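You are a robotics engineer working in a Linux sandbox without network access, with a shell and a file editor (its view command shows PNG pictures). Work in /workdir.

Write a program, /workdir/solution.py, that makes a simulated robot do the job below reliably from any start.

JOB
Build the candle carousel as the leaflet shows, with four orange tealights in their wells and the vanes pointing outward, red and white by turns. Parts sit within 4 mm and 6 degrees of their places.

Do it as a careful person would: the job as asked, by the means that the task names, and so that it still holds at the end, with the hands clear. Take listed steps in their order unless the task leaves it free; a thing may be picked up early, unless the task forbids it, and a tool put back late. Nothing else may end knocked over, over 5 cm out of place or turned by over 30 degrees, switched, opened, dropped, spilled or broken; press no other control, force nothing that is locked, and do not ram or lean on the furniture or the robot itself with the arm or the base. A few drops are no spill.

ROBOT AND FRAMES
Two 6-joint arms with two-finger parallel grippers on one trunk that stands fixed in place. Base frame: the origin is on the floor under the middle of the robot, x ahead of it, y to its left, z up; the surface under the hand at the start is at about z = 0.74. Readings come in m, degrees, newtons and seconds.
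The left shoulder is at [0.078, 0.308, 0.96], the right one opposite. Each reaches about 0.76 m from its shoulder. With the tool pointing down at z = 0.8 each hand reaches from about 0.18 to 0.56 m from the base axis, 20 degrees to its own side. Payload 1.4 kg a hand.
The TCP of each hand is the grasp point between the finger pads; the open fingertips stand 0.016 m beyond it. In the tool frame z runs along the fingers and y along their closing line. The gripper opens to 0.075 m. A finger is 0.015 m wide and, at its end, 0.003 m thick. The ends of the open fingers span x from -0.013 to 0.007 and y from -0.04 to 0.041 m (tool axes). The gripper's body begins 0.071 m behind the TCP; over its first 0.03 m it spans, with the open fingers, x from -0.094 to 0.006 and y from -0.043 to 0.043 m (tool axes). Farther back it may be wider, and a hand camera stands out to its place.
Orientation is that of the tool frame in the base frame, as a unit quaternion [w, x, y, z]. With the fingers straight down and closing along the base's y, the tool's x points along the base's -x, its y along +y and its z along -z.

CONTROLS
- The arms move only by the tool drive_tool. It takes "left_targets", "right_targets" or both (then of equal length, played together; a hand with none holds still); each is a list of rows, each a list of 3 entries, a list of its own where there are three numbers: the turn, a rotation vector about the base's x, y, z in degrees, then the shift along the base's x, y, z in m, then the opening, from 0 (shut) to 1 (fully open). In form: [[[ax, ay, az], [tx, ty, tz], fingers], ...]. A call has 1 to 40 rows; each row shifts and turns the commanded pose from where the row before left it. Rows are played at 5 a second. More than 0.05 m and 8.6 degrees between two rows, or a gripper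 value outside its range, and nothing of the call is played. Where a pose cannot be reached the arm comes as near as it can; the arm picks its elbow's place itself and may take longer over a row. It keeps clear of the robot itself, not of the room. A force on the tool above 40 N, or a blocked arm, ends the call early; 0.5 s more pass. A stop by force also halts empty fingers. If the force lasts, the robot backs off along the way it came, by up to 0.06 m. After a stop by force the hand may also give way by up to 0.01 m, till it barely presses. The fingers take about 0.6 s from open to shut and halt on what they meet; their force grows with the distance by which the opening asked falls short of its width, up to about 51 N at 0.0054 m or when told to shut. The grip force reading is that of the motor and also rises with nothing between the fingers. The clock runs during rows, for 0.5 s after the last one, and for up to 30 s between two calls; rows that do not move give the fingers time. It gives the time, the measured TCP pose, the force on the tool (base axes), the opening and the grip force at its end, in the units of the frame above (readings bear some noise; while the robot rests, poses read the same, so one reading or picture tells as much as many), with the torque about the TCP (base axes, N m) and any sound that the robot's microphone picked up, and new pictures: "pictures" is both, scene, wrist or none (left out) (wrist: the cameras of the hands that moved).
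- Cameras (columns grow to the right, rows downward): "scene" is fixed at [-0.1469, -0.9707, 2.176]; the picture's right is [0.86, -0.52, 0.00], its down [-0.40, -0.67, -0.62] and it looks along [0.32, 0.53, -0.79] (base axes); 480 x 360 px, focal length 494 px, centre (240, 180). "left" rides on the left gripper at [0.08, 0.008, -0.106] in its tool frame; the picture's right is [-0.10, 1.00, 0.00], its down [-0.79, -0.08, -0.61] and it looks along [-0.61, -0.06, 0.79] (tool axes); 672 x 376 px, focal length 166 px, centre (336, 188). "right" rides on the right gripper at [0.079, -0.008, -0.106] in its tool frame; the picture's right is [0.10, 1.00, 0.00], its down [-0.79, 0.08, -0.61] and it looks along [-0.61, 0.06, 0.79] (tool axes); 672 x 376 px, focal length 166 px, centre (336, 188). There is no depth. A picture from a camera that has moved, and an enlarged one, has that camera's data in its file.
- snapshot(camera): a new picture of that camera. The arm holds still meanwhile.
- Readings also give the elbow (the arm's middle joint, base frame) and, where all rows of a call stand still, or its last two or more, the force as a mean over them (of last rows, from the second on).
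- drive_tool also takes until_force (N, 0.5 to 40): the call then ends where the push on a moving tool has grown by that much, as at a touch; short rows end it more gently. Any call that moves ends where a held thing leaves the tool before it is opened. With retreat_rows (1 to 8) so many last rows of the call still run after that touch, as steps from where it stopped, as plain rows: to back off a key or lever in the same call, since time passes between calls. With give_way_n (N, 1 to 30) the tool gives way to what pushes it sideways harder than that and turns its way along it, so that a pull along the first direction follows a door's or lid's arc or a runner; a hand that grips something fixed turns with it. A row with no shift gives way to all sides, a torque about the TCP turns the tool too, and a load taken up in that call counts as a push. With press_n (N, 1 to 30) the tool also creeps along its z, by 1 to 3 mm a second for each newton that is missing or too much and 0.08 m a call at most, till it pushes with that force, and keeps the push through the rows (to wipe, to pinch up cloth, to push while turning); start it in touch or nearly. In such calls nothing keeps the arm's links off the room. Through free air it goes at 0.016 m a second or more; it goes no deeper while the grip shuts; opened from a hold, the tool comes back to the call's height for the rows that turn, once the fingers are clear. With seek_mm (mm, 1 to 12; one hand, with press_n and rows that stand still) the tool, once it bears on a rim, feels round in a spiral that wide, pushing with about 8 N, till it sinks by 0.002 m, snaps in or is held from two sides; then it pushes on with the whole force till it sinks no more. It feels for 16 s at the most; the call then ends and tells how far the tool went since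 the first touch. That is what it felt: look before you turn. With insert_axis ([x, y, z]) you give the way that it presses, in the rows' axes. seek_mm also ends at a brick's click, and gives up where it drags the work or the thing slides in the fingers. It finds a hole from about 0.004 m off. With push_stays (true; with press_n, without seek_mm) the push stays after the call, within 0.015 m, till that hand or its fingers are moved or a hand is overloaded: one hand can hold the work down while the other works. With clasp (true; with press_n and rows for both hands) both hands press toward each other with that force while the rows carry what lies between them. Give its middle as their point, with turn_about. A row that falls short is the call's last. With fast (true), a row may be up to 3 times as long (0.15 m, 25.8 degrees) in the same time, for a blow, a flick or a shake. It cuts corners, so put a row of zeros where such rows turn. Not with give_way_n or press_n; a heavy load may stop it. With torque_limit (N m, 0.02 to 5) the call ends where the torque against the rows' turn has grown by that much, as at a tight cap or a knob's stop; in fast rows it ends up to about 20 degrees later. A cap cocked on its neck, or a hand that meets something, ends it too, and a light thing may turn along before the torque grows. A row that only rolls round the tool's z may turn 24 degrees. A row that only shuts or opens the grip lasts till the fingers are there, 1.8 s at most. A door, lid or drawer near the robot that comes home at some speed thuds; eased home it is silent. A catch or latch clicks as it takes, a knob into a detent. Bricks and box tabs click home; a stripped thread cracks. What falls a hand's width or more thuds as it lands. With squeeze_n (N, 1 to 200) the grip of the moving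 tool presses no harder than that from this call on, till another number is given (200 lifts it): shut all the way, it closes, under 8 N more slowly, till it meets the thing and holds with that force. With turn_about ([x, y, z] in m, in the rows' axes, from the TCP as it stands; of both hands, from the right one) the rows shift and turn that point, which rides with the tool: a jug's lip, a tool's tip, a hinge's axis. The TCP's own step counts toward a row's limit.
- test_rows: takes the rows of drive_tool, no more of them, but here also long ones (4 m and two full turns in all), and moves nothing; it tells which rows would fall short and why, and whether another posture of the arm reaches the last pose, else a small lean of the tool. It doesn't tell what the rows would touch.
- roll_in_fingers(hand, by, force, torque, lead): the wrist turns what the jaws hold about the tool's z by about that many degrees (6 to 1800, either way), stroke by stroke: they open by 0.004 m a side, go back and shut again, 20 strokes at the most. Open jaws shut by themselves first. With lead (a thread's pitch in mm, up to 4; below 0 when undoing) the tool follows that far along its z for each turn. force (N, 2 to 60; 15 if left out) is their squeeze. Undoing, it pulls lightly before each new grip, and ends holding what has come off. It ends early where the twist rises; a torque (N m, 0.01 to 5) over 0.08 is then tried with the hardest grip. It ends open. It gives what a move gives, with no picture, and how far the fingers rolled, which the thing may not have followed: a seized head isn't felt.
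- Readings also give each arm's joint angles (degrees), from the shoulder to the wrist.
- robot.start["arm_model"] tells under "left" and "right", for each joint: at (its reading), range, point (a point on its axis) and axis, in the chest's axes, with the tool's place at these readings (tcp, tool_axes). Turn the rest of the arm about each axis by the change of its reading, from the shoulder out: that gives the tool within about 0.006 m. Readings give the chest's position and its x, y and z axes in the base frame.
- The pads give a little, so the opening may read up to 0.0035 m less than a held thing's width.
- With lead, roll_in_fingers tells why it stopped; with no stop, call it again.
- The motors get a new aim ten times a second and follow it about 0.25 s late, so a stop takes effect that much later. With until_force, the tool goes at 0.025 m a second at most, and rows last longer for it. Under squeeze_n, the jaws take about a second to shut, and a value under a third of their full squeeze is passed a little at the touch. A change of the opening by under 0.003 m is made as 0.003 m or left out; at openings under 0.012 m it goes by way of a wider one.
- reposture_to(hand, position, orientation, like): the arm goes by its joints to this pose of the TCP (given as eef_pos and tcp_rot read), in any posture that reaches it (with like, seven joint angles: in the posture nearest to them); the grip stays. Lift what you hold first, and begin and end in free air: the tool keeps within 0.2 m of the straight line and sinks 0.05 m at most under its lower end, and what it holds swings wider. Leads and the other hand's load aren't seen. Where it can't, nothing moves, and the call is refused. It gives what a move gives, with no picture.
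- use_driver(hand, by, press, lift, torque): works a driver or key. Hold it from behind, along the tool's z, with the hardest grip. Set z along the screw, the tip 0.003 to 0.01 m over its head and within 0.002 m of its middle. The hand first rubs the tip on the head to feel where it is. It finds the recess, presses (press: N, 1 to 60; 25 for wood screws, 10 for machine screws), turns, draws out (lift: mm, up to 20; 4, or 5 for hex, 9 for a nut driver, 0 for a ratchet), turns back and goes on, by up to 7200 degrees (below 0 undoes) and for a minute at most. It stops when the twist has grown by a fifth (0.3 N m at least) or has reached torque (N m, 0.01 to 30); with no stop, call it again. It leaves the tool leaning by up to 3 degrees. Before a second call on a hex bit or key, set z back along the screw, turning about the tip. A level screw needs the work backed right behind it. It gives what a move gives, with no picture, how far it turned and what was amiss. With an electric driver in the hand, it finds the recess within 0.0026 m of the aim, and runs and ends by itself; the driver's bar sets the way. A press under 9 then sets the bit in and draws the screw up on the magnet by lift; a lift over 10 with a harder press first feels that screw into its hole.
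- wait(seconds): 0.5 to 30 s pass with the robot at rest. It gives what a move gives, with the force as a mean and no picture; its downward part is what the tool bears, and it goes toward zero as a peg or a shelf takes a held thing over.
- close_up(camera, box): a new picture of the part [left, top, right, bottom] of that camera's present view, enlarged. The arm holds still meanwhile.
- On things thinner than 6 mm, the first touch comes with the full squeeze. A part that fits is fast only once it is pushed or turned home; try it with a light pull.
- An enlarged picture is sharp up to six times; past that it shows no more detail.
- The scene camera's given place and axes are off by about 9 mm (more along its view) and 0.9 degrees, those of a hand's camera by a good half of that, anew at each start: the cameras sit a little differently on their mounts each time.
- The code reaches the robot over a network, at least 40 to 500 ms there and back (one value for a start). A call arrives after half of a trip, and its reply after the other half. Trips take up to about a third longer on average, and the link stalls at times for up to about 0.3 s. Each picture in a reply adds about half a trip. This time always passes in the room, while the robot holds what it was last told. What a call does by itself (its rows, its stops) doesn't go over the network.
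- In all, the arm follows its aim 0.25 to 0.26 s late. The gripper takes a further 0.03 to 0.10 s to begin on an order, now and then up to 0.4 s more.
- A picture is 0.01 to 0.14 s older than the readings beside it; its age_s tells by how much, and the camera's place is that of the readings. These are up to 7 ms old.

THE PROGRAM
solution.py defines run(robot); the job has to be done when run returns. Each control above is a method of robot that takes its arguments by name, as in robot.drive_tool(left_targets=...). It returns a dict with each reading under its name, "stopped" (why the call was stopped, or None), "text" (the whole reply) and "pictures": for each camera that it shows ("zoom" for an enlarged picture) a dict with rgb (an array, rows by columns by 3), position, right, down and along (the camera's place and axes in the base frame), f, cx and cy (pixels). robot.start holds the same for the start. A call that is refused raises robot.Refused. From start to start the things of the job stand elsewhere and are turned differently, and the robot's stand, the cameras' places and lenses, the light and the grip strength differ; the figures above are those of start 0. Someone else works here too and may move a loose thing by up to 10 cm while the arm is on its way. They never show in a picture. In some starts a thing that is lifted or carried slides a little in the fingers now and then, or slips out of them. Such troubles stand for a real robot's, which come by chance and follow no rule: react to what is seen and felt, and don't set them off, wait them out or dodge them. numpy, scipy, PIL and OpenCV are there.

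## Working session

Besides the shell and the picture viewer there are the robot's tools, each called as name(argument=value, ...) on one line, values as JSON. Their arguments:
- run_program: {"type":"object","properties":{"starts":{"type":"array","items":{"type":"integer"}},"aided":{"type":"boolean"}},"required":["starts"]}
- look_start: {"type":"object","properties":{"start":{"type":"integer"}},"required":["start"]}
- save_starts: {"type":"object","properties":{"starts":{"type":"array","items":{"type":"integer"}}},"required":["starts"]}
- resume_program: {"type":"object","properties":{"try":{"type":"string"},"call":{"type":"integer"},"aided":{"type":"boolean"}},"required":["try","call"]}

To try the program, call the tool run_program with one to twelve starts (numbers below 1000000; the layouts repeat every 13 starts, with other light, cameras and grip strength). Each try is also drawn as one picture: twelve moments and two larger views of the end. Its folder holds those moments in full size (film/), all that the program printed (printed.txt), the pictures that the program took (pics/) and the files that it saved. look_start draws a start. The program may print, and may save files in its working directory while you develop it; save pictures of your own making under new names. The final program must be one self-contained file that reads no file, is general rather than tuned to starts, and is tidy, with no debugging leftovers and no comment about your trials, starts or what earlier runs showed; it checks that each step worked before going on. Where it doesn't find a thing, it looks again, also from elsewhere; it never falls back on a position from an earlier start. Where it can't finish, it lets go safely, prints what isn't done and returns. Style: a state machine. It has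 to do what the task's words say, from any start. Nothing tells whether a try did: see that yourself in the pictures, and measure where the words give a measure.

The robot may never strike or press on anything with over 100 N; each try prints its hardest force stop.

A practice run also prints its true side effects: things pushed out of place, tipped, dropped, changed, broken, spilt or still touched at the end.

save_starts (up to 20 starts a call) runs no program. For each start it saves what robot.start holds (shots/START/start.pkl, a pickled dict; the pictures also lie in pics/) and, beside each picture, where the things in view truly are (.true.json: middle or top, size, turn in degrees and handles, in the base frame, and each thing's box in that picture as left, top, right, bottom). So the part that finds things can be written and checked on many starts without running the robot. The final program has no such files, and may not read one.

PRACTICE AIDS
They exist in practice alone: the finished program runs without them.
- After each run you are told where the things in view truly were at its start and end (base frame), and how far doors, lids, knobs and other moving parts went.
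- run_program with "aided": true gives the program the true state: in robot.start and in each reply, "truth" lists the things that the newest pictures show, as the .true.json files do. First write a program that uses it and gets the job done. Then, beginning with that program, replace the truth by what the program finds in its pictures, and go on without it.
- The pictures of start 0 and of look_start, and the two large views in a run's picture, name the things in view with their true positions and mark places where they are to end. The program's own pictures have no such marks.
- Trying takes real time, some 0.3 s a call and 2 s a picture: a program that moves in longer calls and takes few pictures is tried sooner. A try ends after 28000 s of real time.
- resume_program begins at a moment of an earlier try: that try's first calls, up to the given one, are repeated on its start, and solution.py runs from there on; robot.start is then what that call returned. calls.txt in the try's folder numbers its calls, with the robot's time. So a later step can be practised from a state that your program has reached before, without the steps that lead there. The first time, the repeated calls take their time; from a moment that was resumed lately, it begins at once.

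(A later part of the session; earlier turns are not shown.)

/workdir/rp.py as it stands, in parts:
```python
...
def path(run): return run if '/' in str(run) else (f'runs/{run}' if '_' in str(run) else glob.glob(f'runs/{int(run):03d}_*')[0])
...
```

run_program(starts=[2002,2003,2004,2005,2006,2007,2008,2009,2010,2011,2012,2013], aided=false)

```text
start 2002: the program ran to its end; ended at 1279 s after 794 calls; force stops 0; side effects: none; picture: runs/035_start2002/film.png
truly, at the start (base frame, m): carousel base middle [0.471, -0.081, 0.753], turned -163.0 degrees; spindle middle [0.581, 0.295, 0.826], turned -88.0 degrees; wooden tree middle [0.393, 0.147, 0.787], turned 177.0 degrees; vane hub middle [0.504, 0.146, 0.764], turned 6.0 degrees; finial middle [0.583, 0.225, 0.786], turned -88.0 degrees; orange tealight middle [0.347, 0.252, 0.753], turned 85.0 degrees; orange tealight middle [0.413, 0.207, 0.756], turned 8.0 degrees; orange tealight middle [0.472, 0.322, 0.756], turned -46.0 degrees; orange tealight middle [0.535, 0.232, 0.756], turned -134.0 degrees; red vane middle [0.364, -0.262, 0.756], turned 18.0 degrees; white vane middle [0.467, -0.268, 0.765], turned -92.0 degrees; red vane middle [0.464, -0.38, 0.765], turned -92.0 degrees; white vane middle [0.309, -0.376, 0.751], turned 139.0 degrees; red vane middle [0.556, -0.3, 0.752], turned 175.0 degrees; white vane middle [0.544, -0.383, 0.765], turned -92.0 degrees; vane board middle [0.461, -0.326, 0.752], turned -92.0 degrees
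truly, at the end (base frame, m): carousel base middle [0.471, -0.081, 0.753], turned -163.0 degrees; spindle middle [0.471, -0.08, 0.821], turned -122.0 degrees; wooden tree middle [0.471, -0.081, 0.804], turned 126.0 degrees; vane hub middle [0.472, -0.08, 0.894], turned -41.0 degrees; finial middle [0.473, -0.08, 0.924], turned -121.0 degrees; orange tealight middle [0.533, -0.114, 0.767], turned -28.0 degrees; orange tealight middle [0.438, -0.143, 0.767], turned -29.0 degrees; orange tealight middle [0.503, -0.019, 0.767], turned -84.0 degrees; orange tealight middle [0.408, -0.047, 0.767], turned -175.0 degrees; red vane middle [0.485, -0.02, 0.909], turned 79.0 degrees; white vane middle [0.426, -0.039, 0.91], turned 139.0 degrees; red vane middle [0.518, -0.121, 0.91], turned -41.0 degrees; white vane middle [0.46, -0.14, 0.911], turned -101.0 degrees; red vane middle [0.414, -0.099, 0.911], turned -161.0 degrees; white vane middle [0.53, -0.06, 0.909], turned 19.0 degrees; vane board middle [0.463, -0.326, 0.752], turned -92.0 degrees
The carousel is built.

start 2003: the program ran to its end; ended at 1899 s after 929 calls; force stops 0; side effects: none; picture: runs/035_start2003/film.png
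truly, at the start (base frame, m): carousel base middle [0.466, -0.062, 0.753], turned -63.0 degrees; spindle middle [0.555, 0.294, 0.826], turned -89.0 degrees; wooden tree middle [0.344, 0.145, 0.787], turned 173.0 degrees; vane hub middle [0.463, 0.114, 0.764], turned 57.0 degrees; finial middle [0.554, 0.225, 0.786], turned -89.0 degrees; orange tealight middle [0.313, 0.308, 0.752], turned 77.0 degrees; orange tealight middle [0.421, 0.266, 0.756], turned -72.0 degrees; orange tealight middle [0.486, 0.297, 0.756], turned 112.0 degrees; orange tealight middle [0.495, 0.202, 0.756], turned 75.0 degrees; red vane middle [0.312, -0.291, 0.751], turned 170.0 degrees; white vane middle [0.458, -0.282, 0.765], turned -89.0 degrees; red vane middle [0.46, -0.394, 0.765], turned -89.0 degrees; white vane middle [0.365, -0.436, 0.752], turned -117.0 degrees; red vane middle [0.542, -0.293, 0.756], turned 32.0 degrees; white vane middle [0.548, -0.402, 0.756], turned -37.0 degrees; vane board middle [0.455, -0.34, 0.752], turned -89.0 degrees
truly, at the end (base frame, m): carousel base middle [0.466, -0.062, 0.753], turned -63.0 degrees; spindle middle [0.467, -0.062, 0.821], turned -122.0 degrees; wooden tree middle [0.467, -0.062, 0.804], turned 118.0 degrees; vane hub middle [0.468, -0.062, 0.894], turned 103.0 degrees; finial middle [0.469, -0.062, 0.924], turned -119.0 degrees; orange tealight middle [0.488, 0.006, 0.767], turned -50.0 degrees; orange tealight middle [0.533, -0.083, 0.767], turned -112.0 degrees; orange tealight middle [0.444, -0.129, 0.767], turned 56.0 degrees; orange tealight middle [0.399, -0.04, 0.767], turned 39.0 degrees; red vane middle [0.41, -0.043, 0.911], turned 163.0 degrees; white vane middle [0.423, -0.103, 0.911], turned -137.0 degrees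; red vane middle [0.482, -0.121, 0.91], turned -77.0 degrees; white vane middle [0.527, -0.08, 0.909], turned -17.0 degrees; red vane middle [0.513, -0.02, 0.909], turned 43.0 degrees; white vane middle [0.454, -0.002, 0.91], turned 103.0 degrees; vane board middle [0.456, -0.34, 0.752], turned -89.0 degrees
The carousel is built.

start 2004: the program ran to its end; ended at 1761 s after 990 calls; force stops 0; side effects: none; picture: runs/035_start2004/film.png
truly, at the start (base frame, m): carousel base middle [0.464, 0.003, 0.753], turned 104.0 degrees; spindle middle [0.554, 0.387, 0.826], turned -89.0 degrees; wooden tree middle [0.38, 0.208, 0.787], turned -10.0 degrees; vane hub middle [0.606, 0.223, 0.761], turned -103.0 degrees; finial middle [0.554, 0.317, 0.786], turned -89.0 degrees; orange tealight middle [0.341, 0.359, 0.756], turned 18.0 degrees; orange tealight middle [0.335, 0.285, 0.756], turned -49.0 degrees; orange tealight middle [0.478, 0.383, 0.756], turned 145.0 degrees; orange tealight middle [0.426, 0.322, 0.756], turned -86.0 degrees; red vane middle [0.34, -0.179, 0.755], turned 135.0 degrees; white vane middle [0.446, -0.18, 0.765], turned -89.0 degrees; red vane middle [0.454, -0.328, 0.753], turned -114.0 degrees; white vane middle [0.356, -0.27, 0.76], turned -14.0 degrees; red vane middle [0.602, -0.169, 0.747], turned -98.0 degrees; white vane middle [0.528, -0.291, 0.765], turned -89.0 degrees; spindle board middle [0.46, 0.308, 0.755], turned -89.0 degrees
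truly, at the end (base frame, m): carousel base middle [0.464, 0.003, 0.753], turned 104.0 degrees; spindle middle [0.464, 0.003, 0.821], turned -120.0 degrees; wooden tree middle [0.464, 0.003, 0.804], turned -38.0 degrees; vane hub middle [0.465, 0.002, 0.894], turned 87.0 degrees; finial middle [0.465, 0.002, 0.924], turned -128.0 degrees; orange tealight middle [0.523, -0.033, 0.767], turned -48.0 degrees; orange tealight middle [0.427, -0.057, 0.767], turned -99.0 degrees; orange tealight middle [0.403, 0.041, 0.767], turned 96.0 degrees; orange tealight middle [0.5, 0.064, 0.767], turned -114.0 degrees; red vane middle [0.468, 0.063, 0.911], turned 87.0 degrees; white vane middle [0.519, 0.03, 0.909], turned 27.0 degrees; red vane middle [0.517, -0.031, 0.909], turned -33.0 degrees; white vane middle [0.413, 0.035, 0.911], turned 147.0 degrees; red vane middle [0.411, -0.026, 0.911], turned -153.0 degrees; white vane middle [0.462, -0.059, 0.909], turned -93.0 degrees; vane board middle [0.443, -0.238, 0.752], turned -89.0 degrees
The carousel is built.

start 2005: the program ran to its end; ended at 3610 s after 1919 calls; force stops 0; side effects: none; picture: runs/035_start2005/film.png
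truly, at the start (base frame, m): carousel base middle [0.541, 0.082, 0.753], turned -92.0 degrees; spindle middle [0.606, 0.465, 0.826], turned -94.0 degrees; wooden tree middle [0.51, 0.298, 0.787], turned 170.0 degrees; vane hub middle [0.391, 0.317, 0.764], turned 51.0 degrees; finial middle [0.601, 0.396, 0.786], turned -94.0 degrees; orange tealight middle [0.436, 0.522, 0.753], turned -52.0 degrees; orange tealight middle [0.366, 0.454, 0.753], turned -93.0 degrees; orange tealight middle [0.497, 0.47, 0.756], turned -12.0 degrees; orange tealight middle [0.548, 0.405, 0.756], turned 50.0 degrees; red vane middle [0.378, -0.052, 0.756], turned -22.0 degrees; white vane middle [0.506, -0.086, 0.756], turned -8.0 degrees; red vane middle [0.509, -0.193, 0.765], turned -89.0 degrees; white vane middle [0.429, -0.195, 0.765], turned -89.0 degrees; red vane middle [0.587, -0.08, 0.765], turned -89.0 degrees; white vane middle [0.589, -0.192, 0.765], turned -89.0 degrees; spindle board middle [0.507, 0.394, 0.755], turned -94.0 degrees
truly, at the end (base frame, m): carousel base middle [0.537, 0.084, 0.753], turned -90.0 degrees; spindle middle [0.538, 0.085, 0.821], turned 166.0 degrees; wooden tree middle [0.538, 0.085, 0.804], turned 159.0 degrees; vane hub middle [0.538, 0.086, 0.894], turned 27.0 degrees; finial middle [0.601, 0.396, 0.786], turned -94.0 degrees; orange tealight middle [0.587, 0.035, 0.767], turned -129.0 degrees; orange tealight middle [0.487, 0.134, 0.767], turned -155.0 degrees; orange tealight middle [0.587, 0.134, 0.767], turned -55.0 degrees; orange tealight middle [0.487, 0.035, 0.767], turned 3.0 degrees; red vane middle [0.59, 0.053, 0.91], turned -33.0 degrees; white vane middle [0.487, 0.12, 0.91], turned 147.0 degrees; red vane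 middle [0.484, 0.058, 0.911], turned -153.0 degrees; white vane middle [0.593, 0.114, 0.909], turned 27.0 degrees; red vane middle [0.542, 0.148, 0.909], turned 87.0 degrees; white vane middle [0.535, 0.025, 0.911], turned -93.0 degrees; spindle board middle [0.507, 0.394, 0.755], turned -94.0 degrees
Not in place: white vane, finial (the white vane is not found).

start 2006: the program ran to its end; ended at 1854 s after 1009 calls; force stops 0; side effects: none; picture: runs/035_start2006/film.png
truly, at the start (base frame, m): carousel base middle [0.475, 0.121, 0.753], turned 96.0 degrees; spindle middle [0.555, 0.483, 0.826], turned -90.0 degrees; wooden tree middle [0.335, 0.206, 0.758], turned -11.0 degrees; vane hub middle [0.606, 0.328, 0.761], turned -158.0 degrees; finial middle [0.554, 0.413, 0.786], turned -90.0 degrees; orange tealight middle [0.37, 0.508, 0.756], turned 99.0 degrees; orange tealight middle [0.321, 0.426, 0.754], turned -23.0 degrees; orange tealight middle [0.487, 0.482, 0.756], turned -13.0 degrees; orange tealight middle [0.41, 0.401, 0.756], turned -120.0 degrees; red vane middle [0.365, 0.002, 0.753], turned -8.0 degrees; white vane middle [0.464, -0.087, 0.765], turned -90.0 degrees; red vane middle [0.464, -0.199, 0.765], turned -90.0 degrees; white vane middle [0.38, -0.237, 0.752], turned -85.0 degrees; red vane middle [0.612, -0.084, 0.749], turned -109.0 degrees; white vane middle [0.544, -0.199, 0.765], turned -90.0 degrees; spindle board middle [0.46, 0.405, 0.755], turned -90.0 degrees
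truly, at the end (base frame, m): carousel base middle [0.475, 0.121, 0.753], turned 96.0 degrees; spindle middle [0.475, 0.121, 0.821], turned -126.0 degrees; wooden tree middle [0.475, 0.121, 0.804], turned 33.0 degrees; vane hub middle [0.476, 0.122, 0.894], turned -138.0 degrees; finial middle [0.476, 0.122, 0.924], turned -124.0 degrees; orange tealight middle [0.518, 0.176, 0.767], turned 46.0 degrees; orange tealight middle [0.529, 0.077, 0.767], turned -174.0 degrees; orange tealight middle [0.419, 0.165, 0.767], turned -59.0 degrees; orange tealight middle [0.43, 0.066, 0.767], turned -171.0 degrees; red vane middle [0.418, 0.141, 0.91], turned 162.0 degrees; white vane middle [0.43, 0.081, 0.911], turned -138.0 degrees; red vane middle [0.522, 0.163, 0.909], turned 42.0 degrees; white vane middle [0.534, 0.102, 0.91], turned -18.0 degrees; red vane middle [0.488, 0.062, 0.91], turned -78.0 degrees; white vane middle [0.464, 0.182, 0.91], turned 102.0 degrees; spindle board middle [0.46, 0.405, 0.755], turned -90.0 degrees
The carousel is built.

start 2007: the program ran to its end; ended at 1808 s after 1054 calls; force stops 0; side effects: none; picture: runs/035_start2007/film.png
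truly, at the start (base frame, m): carousel base middle [0.479, 0.01, 0.753], turned -95.0 degrees; spindle middle [0.57, 0.41, 0.826], turned -81.0 degrees; wooden tree middle [0.601, 0.19, 0.778], turned 134.0 degrees; vane hub middle [0.498, 0.203, 0.763], turned 48.0 degrees; finial middle [0.579, 0.341, 0.786], turned -81.0 degrees; orange tealight middle [0.381, 0.403, 0.756], turned -117.0 degrees; orange tealight middle [0.346, 0.31, 0.753], turned -29.0 degrees; orange tealight middle [0.453, 0.377, 0.756], turned -45.0 degrees; orange tealight middle [0.471, 0.305, 0.756], turned 94.0 degrees; red vane middle [0.319, -0.152, 0.756], turned 174.0 degrees; white vane middle [0.464, -0.187, 0.765], turned -90.0 degrees; red vane middle [0.464, -0.299, 0.765], turned -90.0 degrees; white vane middle [0.323, -0.312, 0.752], turned -147.0 degrees; red vane middle [0.544, -0.187, 0.765], turned -90.0 degrees; white vane middle [0.544, -0.299, 0.765], turned -90.0 degrees; vane board middle [0.46, -0.245, 0.752], turned -90.0 degrees
truly, at the end (base frame, m): carousel base middle [0.479, 0.01, 0.753], turned -95.0 degrees; spindle middle [0.48, 0.01, 0.821], turned -107.0 degrees; wooden tree middle [0.479, 0.01, 0.804], turned 99.0 degrees; vane hub middle [0.48, 0.009, 0.894], turned -128.0 degrees; finial middle [0.481, 0.009, 0.924], turned -119.0 degrees; orange tealight middle [0.533, 0.057, 0.767], turned -163.0 degrees; orange tealight middle [0.524, -0.043, 0.767], turned 13.0 degrees; orange tealight middle [0.425, -0.035, 0.767], turned -101.0 degrees; orange tealight middle [0.433, 0.064, 0.767], turned 55.0 degrees; red vane middle [0.504, -0.048, 0.909], turned -68.0 degrees; white vane middle [0.457, 0.065, 0.911], turned 113.0 degrees; red vane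 middle [0.42, 0.017, 0.911], turned 172.0 degrees; white vane middle [0.541, 0.001, 0.909], turned -7.0 degrees; red vane middle [0.518, 0.058, 0.91], turned 53.0 degrees; white vane middle [0.443, -0.04, 0.91], turned -128.0 degrees; spindle board middle [0.488, 0.318, 0.755], turned -81.0 degrees
The carousel is built.

start 2008: the program ran to its end; ended at 1488 s after 792 calls; force stops 0; side effects: none; picture: runs/035_start2008/film.png
truly, at the start (base frame, m): carousel base middle [0.369, 0.014, 0.753], turned 104.0 degrees; spindle middle [0.508, 0.386, 0.826], turned -92.0 degrees; wooden tree middle [0.468, 0.224, 0.787], turned 156.0 degrees; vane hub middle [0.308, 0.226, 0.764], turned -26.0 degrees; finial middle [0.505, 0.316, 0.786], turned -92.0 degrees; orange tealight middle [0.401, 0.427, 0.755], turned -55.0 degrees; orange tealight middle [0.358, 0.342, 0.756], turned 86.0 degrees; orange tealight middle [0.468, 0.415, 0.756], turned 8.0 degrees; orange tealight middle [0.444, 0.342, 0.756], turned 122.0 degrees; red vane middle [0.322, -0.123, 0.753], turned -158.0 degrees; white vane middle [0.414, -0.187, 0.765], turned -90.0 degrees; red vane middle [0.414, -0.299, 0.765], turned -90.0 degrees; white vane middle [0.288, -0.313, 0.752], turned -164.0 degrees; red vane middle [0.539, -0.176, 0.757], turned 121.0 degrees; white vane middle [0.494, -0.299, 0.765], turned -90.0 degrees; vane board middle [0.41, -0.245, 0.752], turned -90.0 degrees
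truly, at the end (base frame, m): carousel base middle [0.369, 0.014, 0.753], turned 104.0 degrees; spindle middle [0.368, 0.014, 0.821], turned -149.0 degrees; wooden tree middle [0.368, 0.013, 0.804], turned 117.0 degrees; vane hub middle [0.367, 0.014, 0.894], turned -79.0 degrees; finial middle [0.367, 0.014, 0.924], turned -153.0 degrees; orange tealight middle [0.331, -0.046, 0.767], turned -173.0 degrees; orange tealight middle [0.429, -0.022, 0.767], turned 45.0 degrees; orange tealight middle [0.308, 0.051, 0.767], turned -117.0 degrees; orange tealight middle [0.404, 0.074, 0.767], turned 73.0 degrees; red vane middle [0.309, 0.034, 0.909], turned 161.0 degrees; white vane middle [0.321, -0.026, 0.909], turned -139.0 degrees; red vane middle [0.413, 0.054, 0.911], turned 41.0 degrees; white vane middle [0.355, 0.074, 0.91], turned 101.0 degrees; red vane middle [0.379, -0.046, 0.91], turned -79.0 degrees; white vane middle [0.425, -0.006, 0.911], turned -19.0 degrees; spindle board middle [0.411, 0.311, 0.755], turned -92.0 degrees
The carousel is built.

start 2009: the program ran to its end; ended at 2733 s after 1403 calls; force stops 0; side effects: none; picture: runs/035_start2009/film.png
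truly, at the start (base frame, m): carousel base middle [0.539, 0.006, 0.753], turned -89.0 degrees; spindle middle [0.617, 0.376, 0.826], turned -94.0 degrees; wooden tree middle [0.597, 0.23, 0.787], turned -94.0 degrees; vane hub middle [0.398, 0.179, 0.76], turned 21.0 degrees; finial middle [0.611, 0.307, 0.786], turned -94.0 degrees; orange tealight middle [0.383, 0.383, 0.754], turned 97.0 degrees; orange tealight middle [0.41, 0.31, 0.756], turned -166.0 degrees; orange tealight middle [0.469, 0.375, 0.756], turned -179.0 degrees; orange tealight middle [0.562, 0.311, 0.756], turned 80.0 degrees; red vane middle [0.356, -0.194, 0.747], turned -121.0 degrees; white vane middle [0.514, -0.187, 0.765], turned -90.0 degrees; red vane middle [0.514, -0.299, 0.765], turned -90.0 degrees; white vane middle [0.434, -0.299, 0.765], turned -90.0 degrees; red vane middle [0.641, -0.141, 0.752], turned 69.0 degrees; white vane middle [0.594, -0.299, 0.765], turned -90.0 degrees; spindle board middle [0.517, 0.305, 0.755], turned -94.0 degrees
truly, at the end (base frame, m): carousel base middle [0.534, 0.0, 0.753], turned -85.0 degrees; spindle middle [0.533, 0.0, 0.821], turned -96.0 degrees; wooden tree middle [0.534, 0.0, 0.804], turned -117.0 degrees; vane hub middle [0.533, 0.0, 0.894], turned 2.0 degrees; finial middle [0.534, -0.001, 0.924], turned -130.0 degrees; orange tealight middle [0.578, 0.054, 0.767], turned -29.0 degrees; orange tealight middle [0.587, -0.046, 0.767], turned 155.0 degrees; orange tealight middle [0.488, -0.054, 0.767], turned 134.0 degrees; orange tealight middle [0.479, 0.046, 0.767], turned 53.0 degrees; red vane middle [0.566, -0.053, 0.908], turned -58.0 degrees; white vane middle [0.472, -0.003, 0.911], turned -178.0 degrees; red vane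 middle [0.501, 0.051, 0.912], turned 122.0 degrees; white vane middle [0.504, -0.055, 0.91], turned -118.0 degrees; red vane middle [0.562, 0.054, 0.91], turned 62.0 degrees; white vane middle [0.594, 0.002, 0.909], turned 2.0 degrees; vane board middle [0.5, -0.246, 0.752], turned -90.0 degrees
The carousel is built.

start 2010: the program ran to its end; ended at 1592 s after 945 calls; force stops 0; side effects: none; picture: runs/035_start2010/film.png
truly, at the start (base frame, m): carousel base middle [0.454, 0.103, 0.753], turned -68.0 degrees; spindle middle [0.555, 0.433, 0.826], turned -90.0 degrees; wooden tree middle [0.641, 0.27, 0.773], turned -177.0 degrees; vane hub middle [0.456, 0.289, 0.764], turned -90.0 degrees; finial middle [0.554, 0.363, 0.786], turned -90.0 degrees; orange tealight middle [0.321, 0.447, 0.754], turned -44.0 degrees; orange tealight middle [0.378, 0.298, 0.756], turned 74.0 degrees; orange tealight middle [0.447, 0.437, 0.756], turned -136.0 degrees; orange tealight middle [0.485, 0.358, 0.756], turned 24.0 degrees; red vane middle [0.341, -0.098, 0.752], turned -77.0 degrees; white vane middle [0.457, -0.122, 0.765], turned -87.0 degrees; red vane middle [0.462, -0.234, 0.765], turned -87.0 degrees; white vane middle [0.383, -0.238, 0.765], turned -87.0 degrees; red vane middle [0.626, -0.119, 0.749], turned -83.0 degrees; white vane middle [0.542, -0.23, 0.765], turned -87.0 degrees; spindle board middle [0.46, 0.355, 0.755], turned -90.0 degrees
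truly, at the end (base frame, m): carousel base middle [0.454, 0.103, 0.753], turned -68.0 degrees; spindle middle [0.455, 0.104, 0.821], turned -107.0 degrees; wooden tree middle [0.455, 0.104, 0.804], turned 141.0 degrees; vane hub middle [0.455, 0.105, 0.894], turned 90.0 degrees; finial middle [0.455, 0.106, 0.924], turned -111.0 degrees; orange tealight middle [0.518, 0.075, 0.767], turned 162.0 degrees; orange tealight middle [0.426, 0.039, 0.767], turned 39.0 degrees; orange tealight middle [0.482, 0.168, 0.767], turned -170.0 degrees; orange tealight middle [0.389, 0.132, 0.767], turned -12.0 degrees; red vane middle [0.401, 0.135, 0.91], turned 150.0 degrees; white vane middle [0.454, 0.166, 0.909], turned 90.0 degrees; red vane middle [0.508, 0.136, 0.909], turned 30.0 degrees; white vane middle [0.508, 0.075, 0.91], turned -30.0 degrees; red vane middle [0.455, 0.044, 0.911], turned -90.0 degrees; white vane middle [0.402, 0.074, 0.911], turned -150.0 degrees; spindle board middle [0.46, 0.355, 0.755], turned -90.0 degrees
The carousel is built.

start 2011: the program ran to its end; ended at 1402 s after 823 calls; force stops 0; side effects: none; picture: runs/035_start2011/film.png
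truly, at the start (base frame, m): carousel base middle [0.394, -0.038, 0.753], turned 89.0 degrees; spindle middle [0.568, 0.34, 0.826], turned -101.0 degrees; wooden tree middle [0.562, 0.136, 0.778], turned 48.0 degrees; vane hub middle [0.469, 0.142, 0.76], turned -3.0 degrees; finial middle [0.553, 0.272, 0.786], turned -101.0 degrees; orange tealight middle [0.4, 0.374, 0.756], turned -1.0 degrees; orange tealight middle [0.341, 0.294, 0.756], turned -107.0 degrees; orange tealight middle [0.475, 0.378, 0.756], turned 77.0 degrees; orange tealight middle [0.461, 0.29, 0.756], turned 119.0 degrees; red vane middle [0.355, -0.183, 0.753], turned 134.0 degrees; white vane middle [0.468, -0.222, 0.765], turned -95.0 degrees; red vane middle [0.457, -0.333, 0.765], turned -95.0 degrees; white vane middle [0.313, -0.325, 0.752], turned 108.0 degrees; red vane middle [0.571, -0.164, 0.752], turned 118.0 degrees; white vane middle [0.537, -0.341, 0.765], turned -95.0 degrees; vane board middle [0.458, -0.279, 0.752], turned -95.0 degrees
truly, at the end (base frame, m): carousel base middle [0.394, -0.038, 0.753], turned 89.0 degrees; spindle middle [0.395, -0.037, 0.821], turned -151.0 degrees; wooden tree middle [0.395, -0.037, 0.804], turned 18.0 degrees; vane hub middle [0.396, -0.037, 0.894], turned 20.0 degrees; finial middle [0.397, -0.037, 0.924], turned -148.0 degrees; orange tealight middle [0.344, -0.086, 0.767], turned -87.0 degrees; orange tealight middle [0.443, -0.088, 0.767], turned 141.0 degrees; orange tealight middle [0.345, 0.014, 0.767], turned 20.0 degrees; orange tealight middle [0.444, 0.012, 0.767], turned 79.0 degrees; red vane middle [0.385, -0.097, 0.911], turned -100.0 degrees; white vane middle [0.443, -0.077, 0.909], turned -40.0 degrees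; red vane middle [0.454, -0.016, 0.909], turned 20.0 degrees; white vane middle [0.338, -0.058, 0.911], turned -160.0 degrees; red vane middle [0.35, 0.003, 0.911], turned 140.0 degrees; white vane middle [0.407, 0.023, 0.909], turned 80.0 degrees; spindle board middle [0.46, 0.283, 0.755], turned -101.0 degrees
The carousel is built.

start 2012: the program ran to its end; ended at 1537 s after 964 calls; force stops 0; side effects: none; picture: runs/035_start2012/film.png
truly, at the start (base frame, m): carousel base middle [0.433, 0.073, 0.753], turned 34.0 degrees; spindle middle [0.537, 0.411, 0.826], turned -88.0 degrees; wooden tree middle [0.232, 0.202, 0.758], turned 55.0 degrees; vane hub middle [0.399, 0.255, 0.764], turned 15.0 degrees; finial middle [0.538, 0.342, 0.786], turned -88.0 degrees; orange tealight middle [0.299, 0.37, 0.753], turned -5.0 degrees; orange tealight middle [0.364, 0.349, 0.756], turned 139.0 degrees; orange tealight middle [0.431, 0.42, 0.756], turned 114.0 degrees; orange tealight middle [0.475, 0.349, 0.756], turned -163.0 degrees; red vane middle [0.254, -0.128, 0.746], turned -148.0 degrees; white vane middle [0.411, -0.168, 0.765], turned -92.0 degrees; red vane middle [0.407, -0.28, 0.765], turned -92.0 degrees; white vane middle [0.295, -0.33, 0.75], turned -15.0 degrees; red vane middle [0.545, -0.119, 0.747], turned 102.0 degrees; white vane middle [0.487, -0.283, 0.765], turned -92.0 degrees; vane board middle [0.405, -0.225, 0.752], turned -92.0 degrees
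truly, at the end (base frame, m): carousel base middle [0.433, 0.073, 0.753], turned 34.0 degrees; spindle middle [0.432, 0.074, 0.821], turned -135.0 degrees; wooden tree middle [0.432, 0.074, 0.804], turned -80.0 degrees; vane hub middle [0.432, 0.075, 0.894], turned -153.0 degrees; finial middle [0.432, 0.075, 0.924], turned -133.0 degrees; orange tealight middle [0.419, 0.004, 0.767], turned -8.0 degrees; orange tealight middle [0.501, 0.061, 0.767], turned 107.0 degrees; orange tealight middle [0.445, 0.143, 0.767], turned 74.0 degrees; orange tealight middle [0.362, 0.087, 0.767], turned 157.0 degrees; red vane middle [0.381, 0.109, 0.909], turned 147.0 degrees; white vane middle [0.435, 0.136, 0.909], turned 87.0 degrees; red vane middle [0.429, 0.014, 0.911], turned -93.0 degrees; white vane middle [0.377, 0.047, 0.91], turned -153.0 degrees; red vane middle [0.487, 0.103, 0.91], turned 27.0 degrees; white vane middle [0.484, 0.042, 0.911], turned -33.0 degrees; vane board middle [0.403, -0.225, 0.752], turned -92.0 degrees
The carousel is built.

start 2013: the program ran to its end; ended at 1714 s after 949 calls; force stops 0; side effects: none; picture: runs/035_start2013/film.png
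truly, at the start (base frame, m): carousel base middle [0.511, 0.042, 0.753], turned -4.0 degrees; spindle middle [0.639, 0.372, 0.826], turned -87.0 degrees; wooden tree middle [0.645, 0.219, 0.787], turned -67.0 degrees; vane hub middle [0.531, 0.189, 0.764], turned -127.0 degrees; finial middle [0.641, 0.302, 0.786], turned -87.0 degrees; orange tealight middle [0.436, 0.378, 0.756], turned -26.0 degrees; orange tealight middle [0.443, 0.24, 0.756], turned -32.0 degrees; orange tealight middle [0.568, 0.393, 0.756], turned 149.0 degrees; orange tealight middle [0.547, 0.298, 0.756], turned 133.0 degrees; red vane middle [0.391, -0.118, 0.752], turned 77.0 degrees; white vane middle [0.514, -0.187, 0.765], turned -90.0 degrees; red vane middle [0.514, -0.299, 0.765], turned -90.0 degrees; white vane middle [0.413, -0.259, 0.762], turned -67.0 degrees; red vane middle [0.656, -0.173, 0.752], turned -32.0 degrees; white vane middle [0.594, -0.299, 0.765], turned -90.0 degrees; vane board middle [0.51, -0.245, 0.752], turned -90.0 degrees
truly, at the end (base frame, m): carousel base middle [0.511, 0.042, 0.753], turned -4.0 degrees; spindle middle [0.511, 0.043, 0.821], turned -122.0 degrees; wooden tree middle [0.511, 0.042, 0.804], turned -98.0 degrees; vane hub middle [0.512, 0.043, 0.894], turned -154.0 degrees; finial middle [0.513, 0.043, 0.924], turned -126.0 degrees; orange tealight middle [0.556, -0.011, 0.767], turned -75.0 degrees; orange tealight middle [0.564, 0.088, 0.767], turned -54.0 degrees; orange tealight middle [0.465, 0.096, 0.767], turned 117.0 degrees; orange tealight middle [0.457, -0.003, 0.767], turned 96.0 degrees; red vane middle [0.516, 0.104, 0.91], turned 86.0 degrees; white vane middle [0.461, 0.077, 0.91], turned 146.0 degrees; red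 vane middle [0.563, 0.009, 0.91], turned -34.0 degrees; white vane middle [0.567, 0.07, 0.909], turned 26.0 degrees; red vane middle [0.457, 0.016, 0.911], turned -154.0 degrees; white vane middle [0.508, -0.018, 0.91], turned -94.0 degrees; vane board middle [0.51, -0.245, 0.752], turned -90.0 degrees
The carousel is built.
```

```bash
cd /workdir; ls runs/035_start2005 | head; ls runs/035_start2005/pics | wc -l; ls runs/035_start2005/pics | sed -n 1,6p; sed -n 1,3p runs/035_start2005/calls.txt | cut -c1-300; grep -n "squeeze" runs/035_start2005/calls.txt | cut -c1-60 | awk '{printf "%s ", $1}' | tail -c 900
```

```text
calls.txt
film
film.png
pics
printed.txt
solution.py
1236
000_left.json
000_left.png
000_right.json
000_right.png
000_scene.json
000_scene.png
1 3.5 s drive_tool
2 6.2 s drive_tool
3 9.1 s drive_tool
```

View /workdir/runs/035_start2005/film.png

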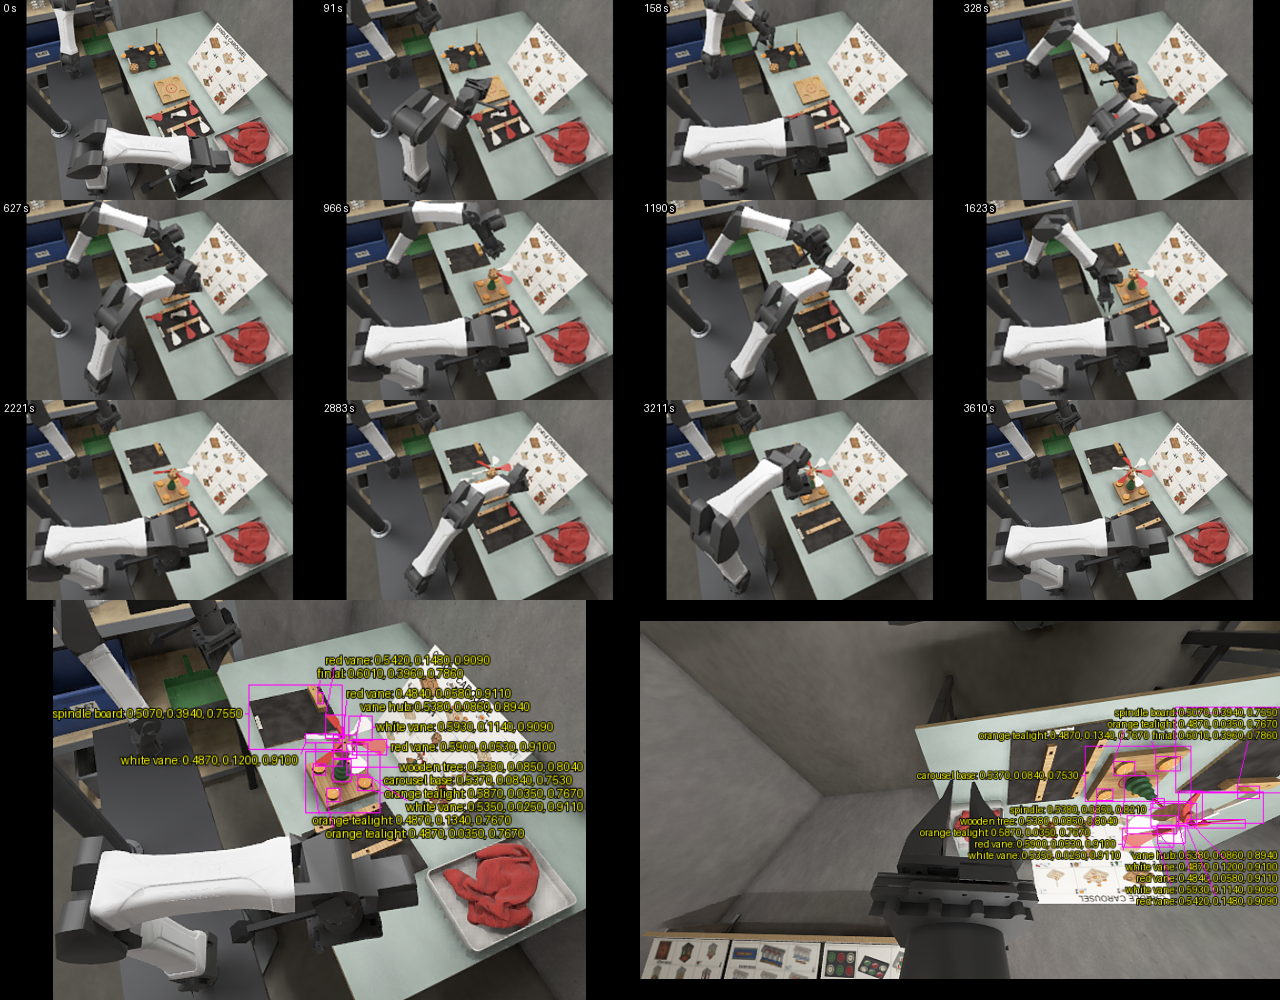

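```bash
cd /workdir && cat > tmp/mont.py <<'E'
import sys,glob,re,os
from PIL import Image,ImageDraw
run=sys.argv[1]; t0,t1,n=float(sys.argv[2]),float(sys.argv[3]),int(sys.argv[4])
calls=[l.split() for l in open(f'runs/{run}/calls.txt')]
pc=[(int(c[0]),float(c[1])) for c in calls if c[3] in('close_up','snapshot')]
pics=[p for p in sorted(glob.glob(f'runs/{run}/pics/*.png'),key=lambda p:int(os.path.basename(p).split('_')[0])) if not os.path.basename(p).startswith('000')]
print(len(pc),len(pics))
sel=[(c,t,p) for (c,t),p in zip(pc,pics) if t0<=t<=t1]
sel=sel[::max(1,len(sel)//n)][:n]
W,H,C=320,180,5
M=Image.new('RGB',(W*C,H*((len(sel)+C-1)//C)))
for i,(c,t,p) in enumerate(sel):
    im=Image.open(p).convert('RGB').resize((W,H)); ImageDraw.Draw(im).text((2,2),f'{c} {t:.0f}s',fill=(255,255,0)); M.paste(im,(i%C*W,i//C*H))
M.save('tmp/m.png')
E
./py tmp/mont.py 035_start2005 2860 3060 25
```

```text
615 615
```

View /workdir/tmp/m.png

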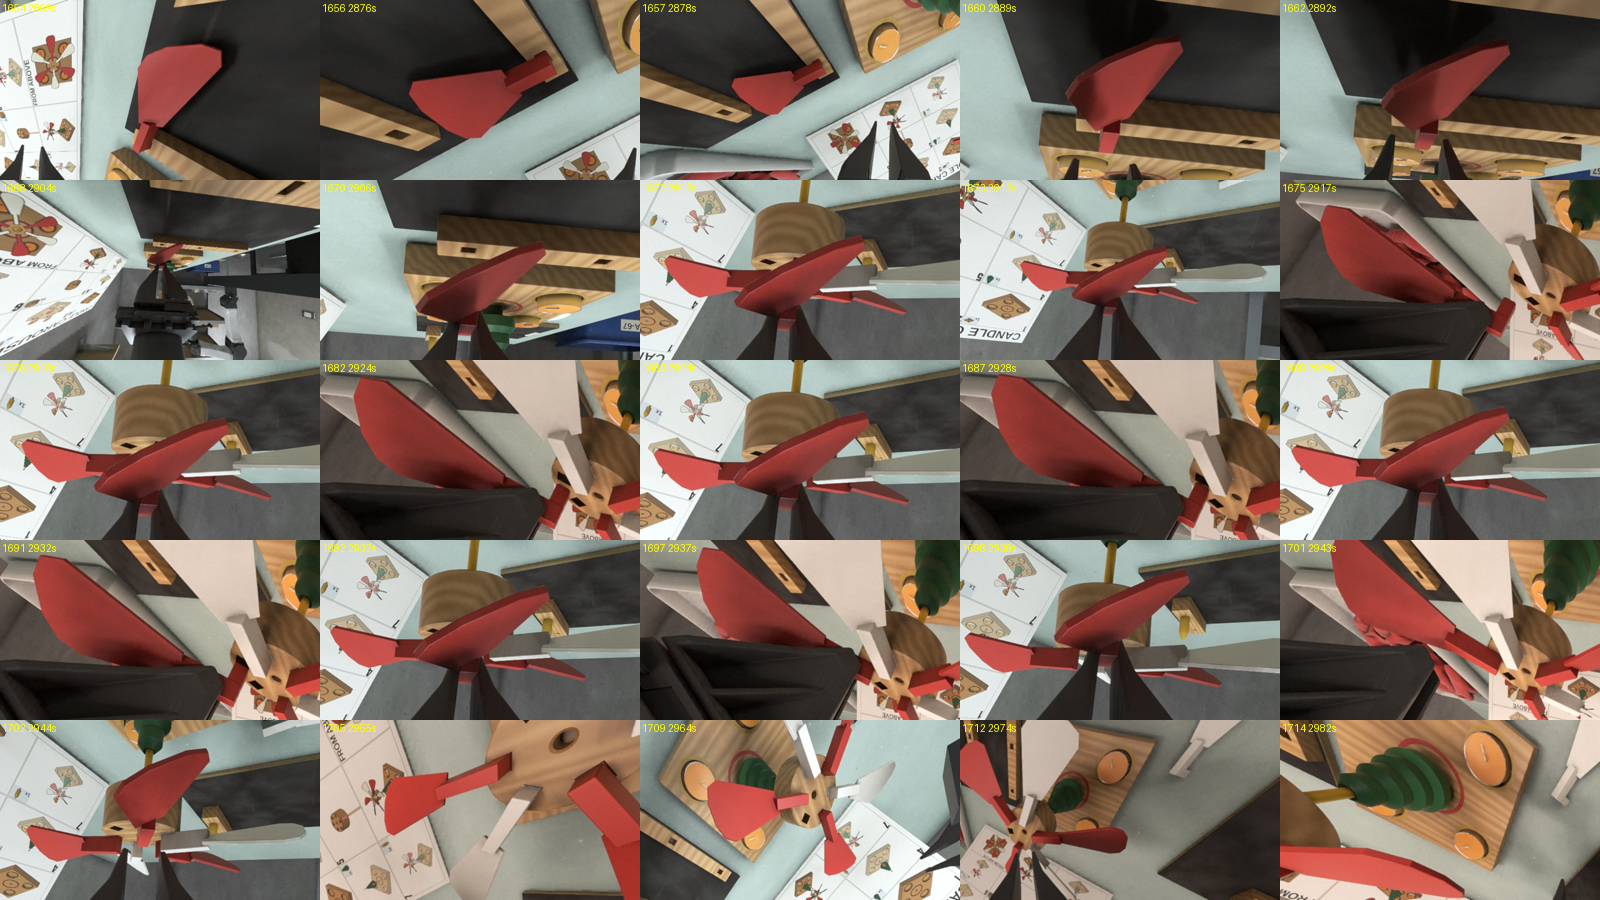

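```bash
cd /workdir && ./py tmp/mont.py 035_start2005 3040 3260 30
```

```text
615 615
```

View /workdir/tmp/m.png

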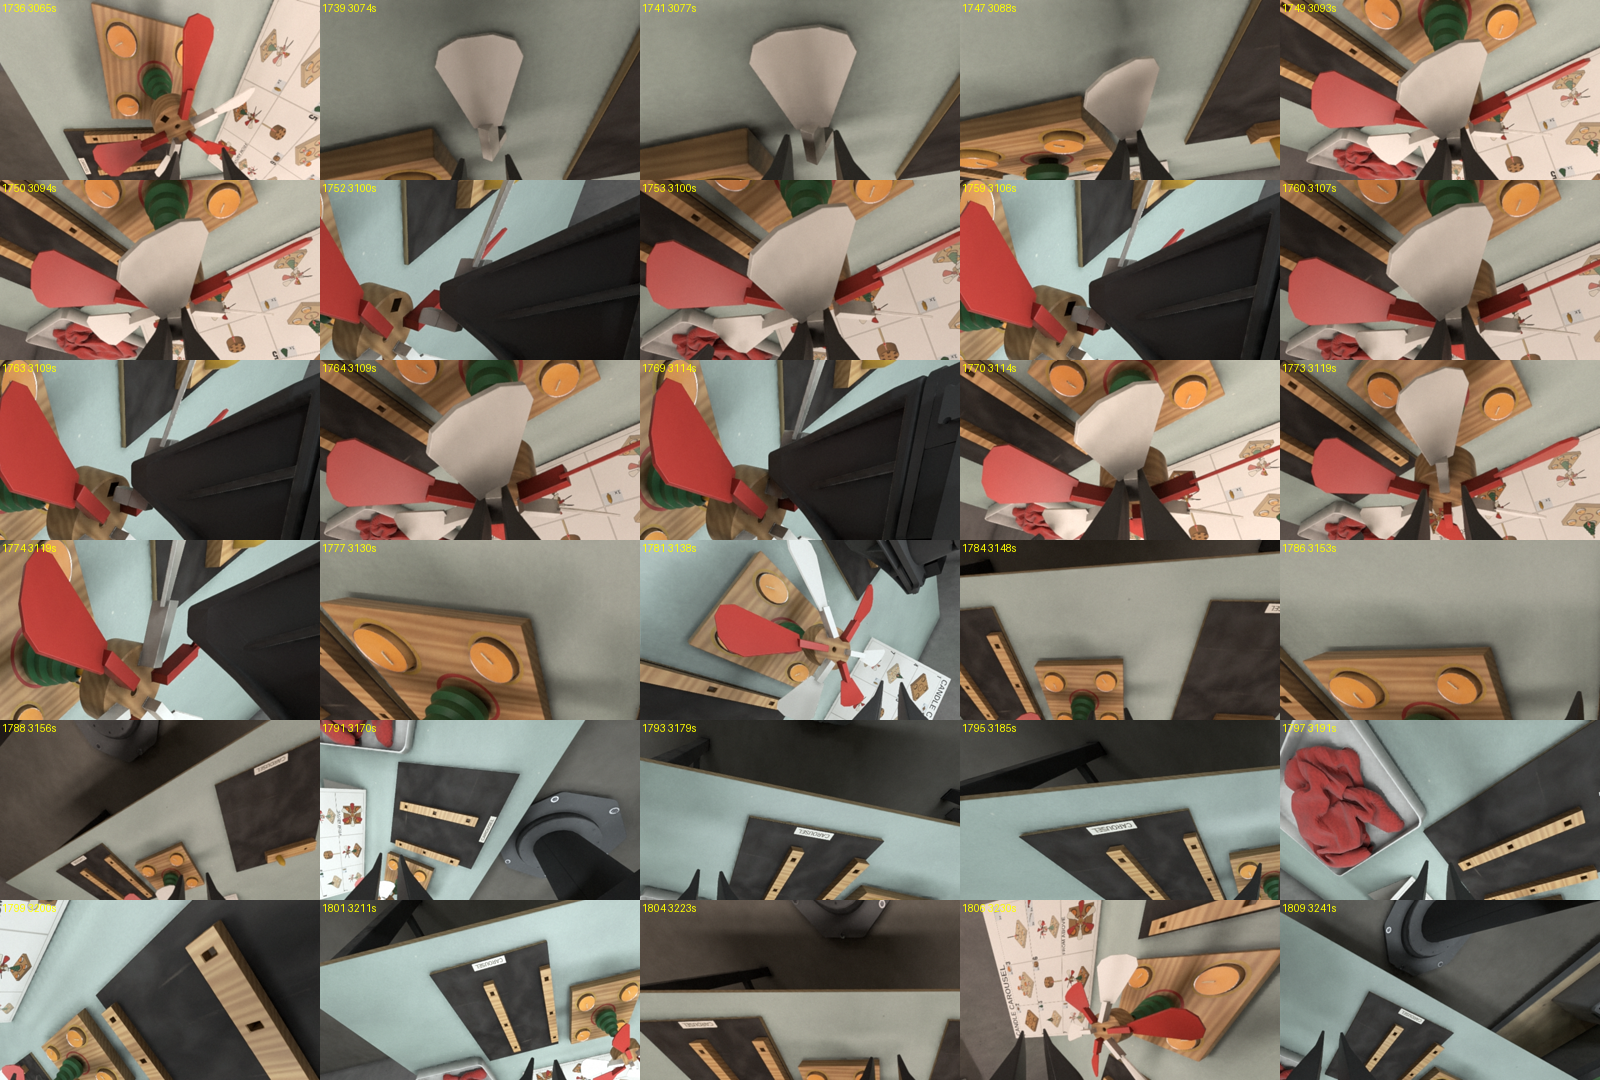

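```bash
cd /workdir && ./py tmp/mont.py 035_start2005 838 1000 35
```

```text
615 615
```

View /workdir/tmp/m.png

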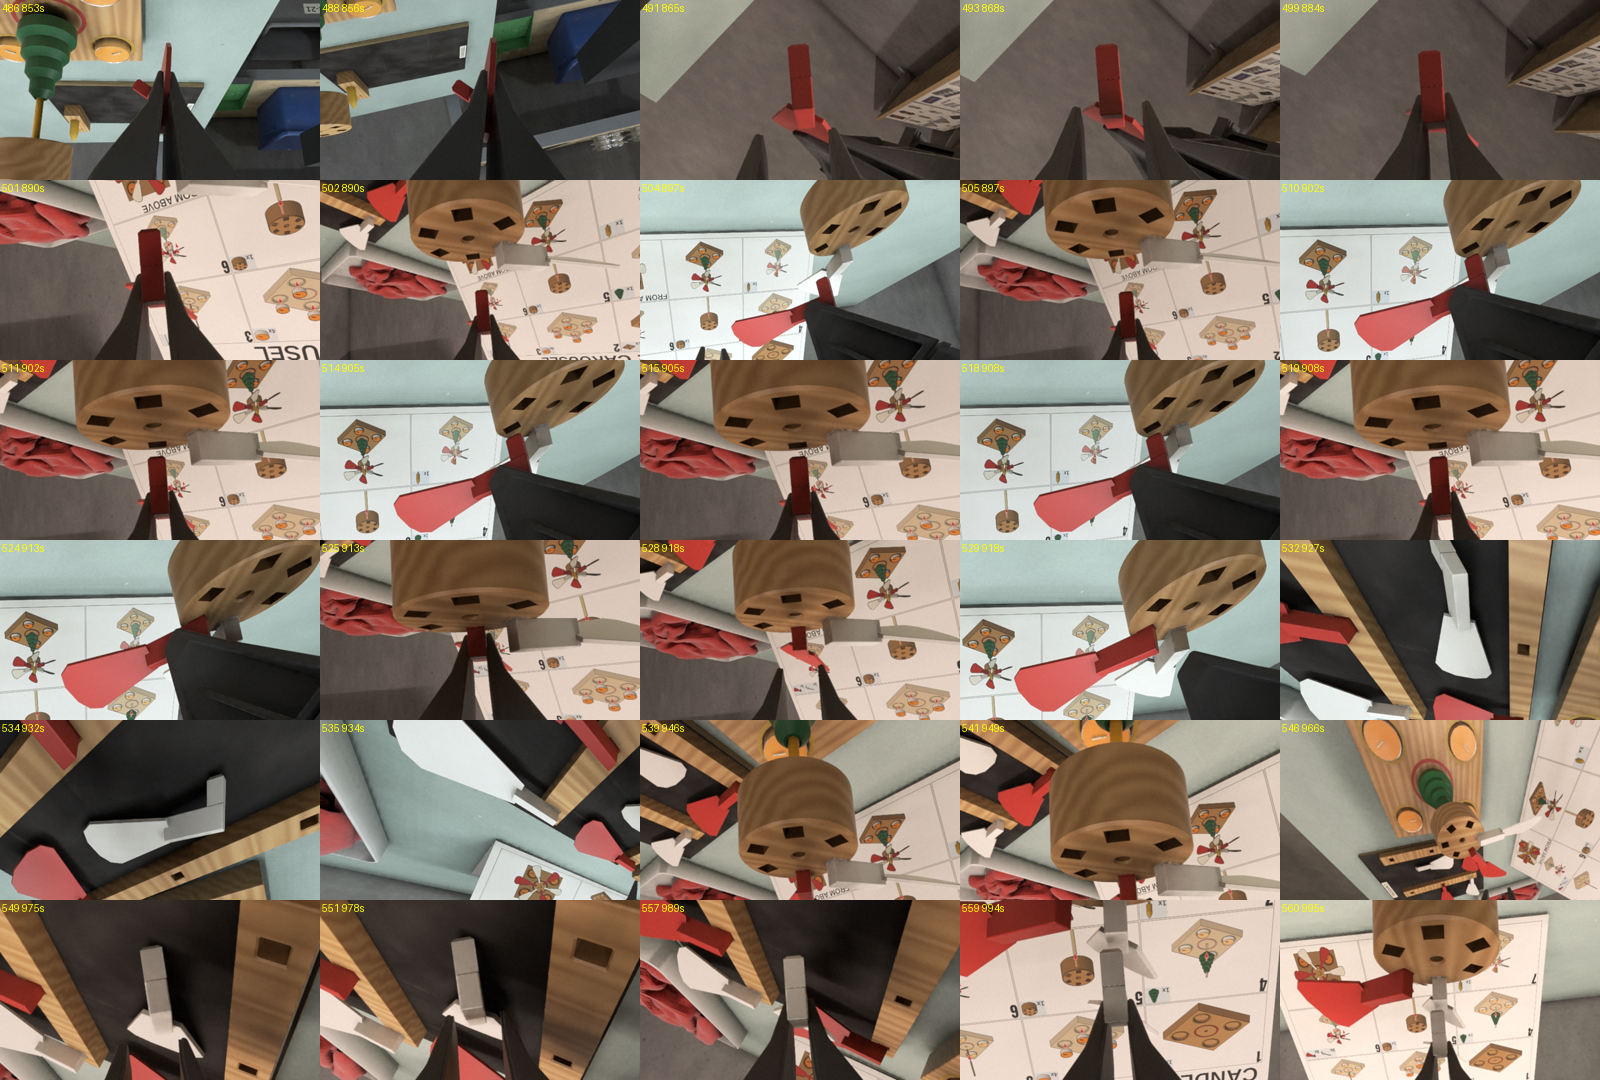

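```bash
cd /workdir && ./py tmp/mont.py 035_start2005 672 800 35
```

```text
615 615
```

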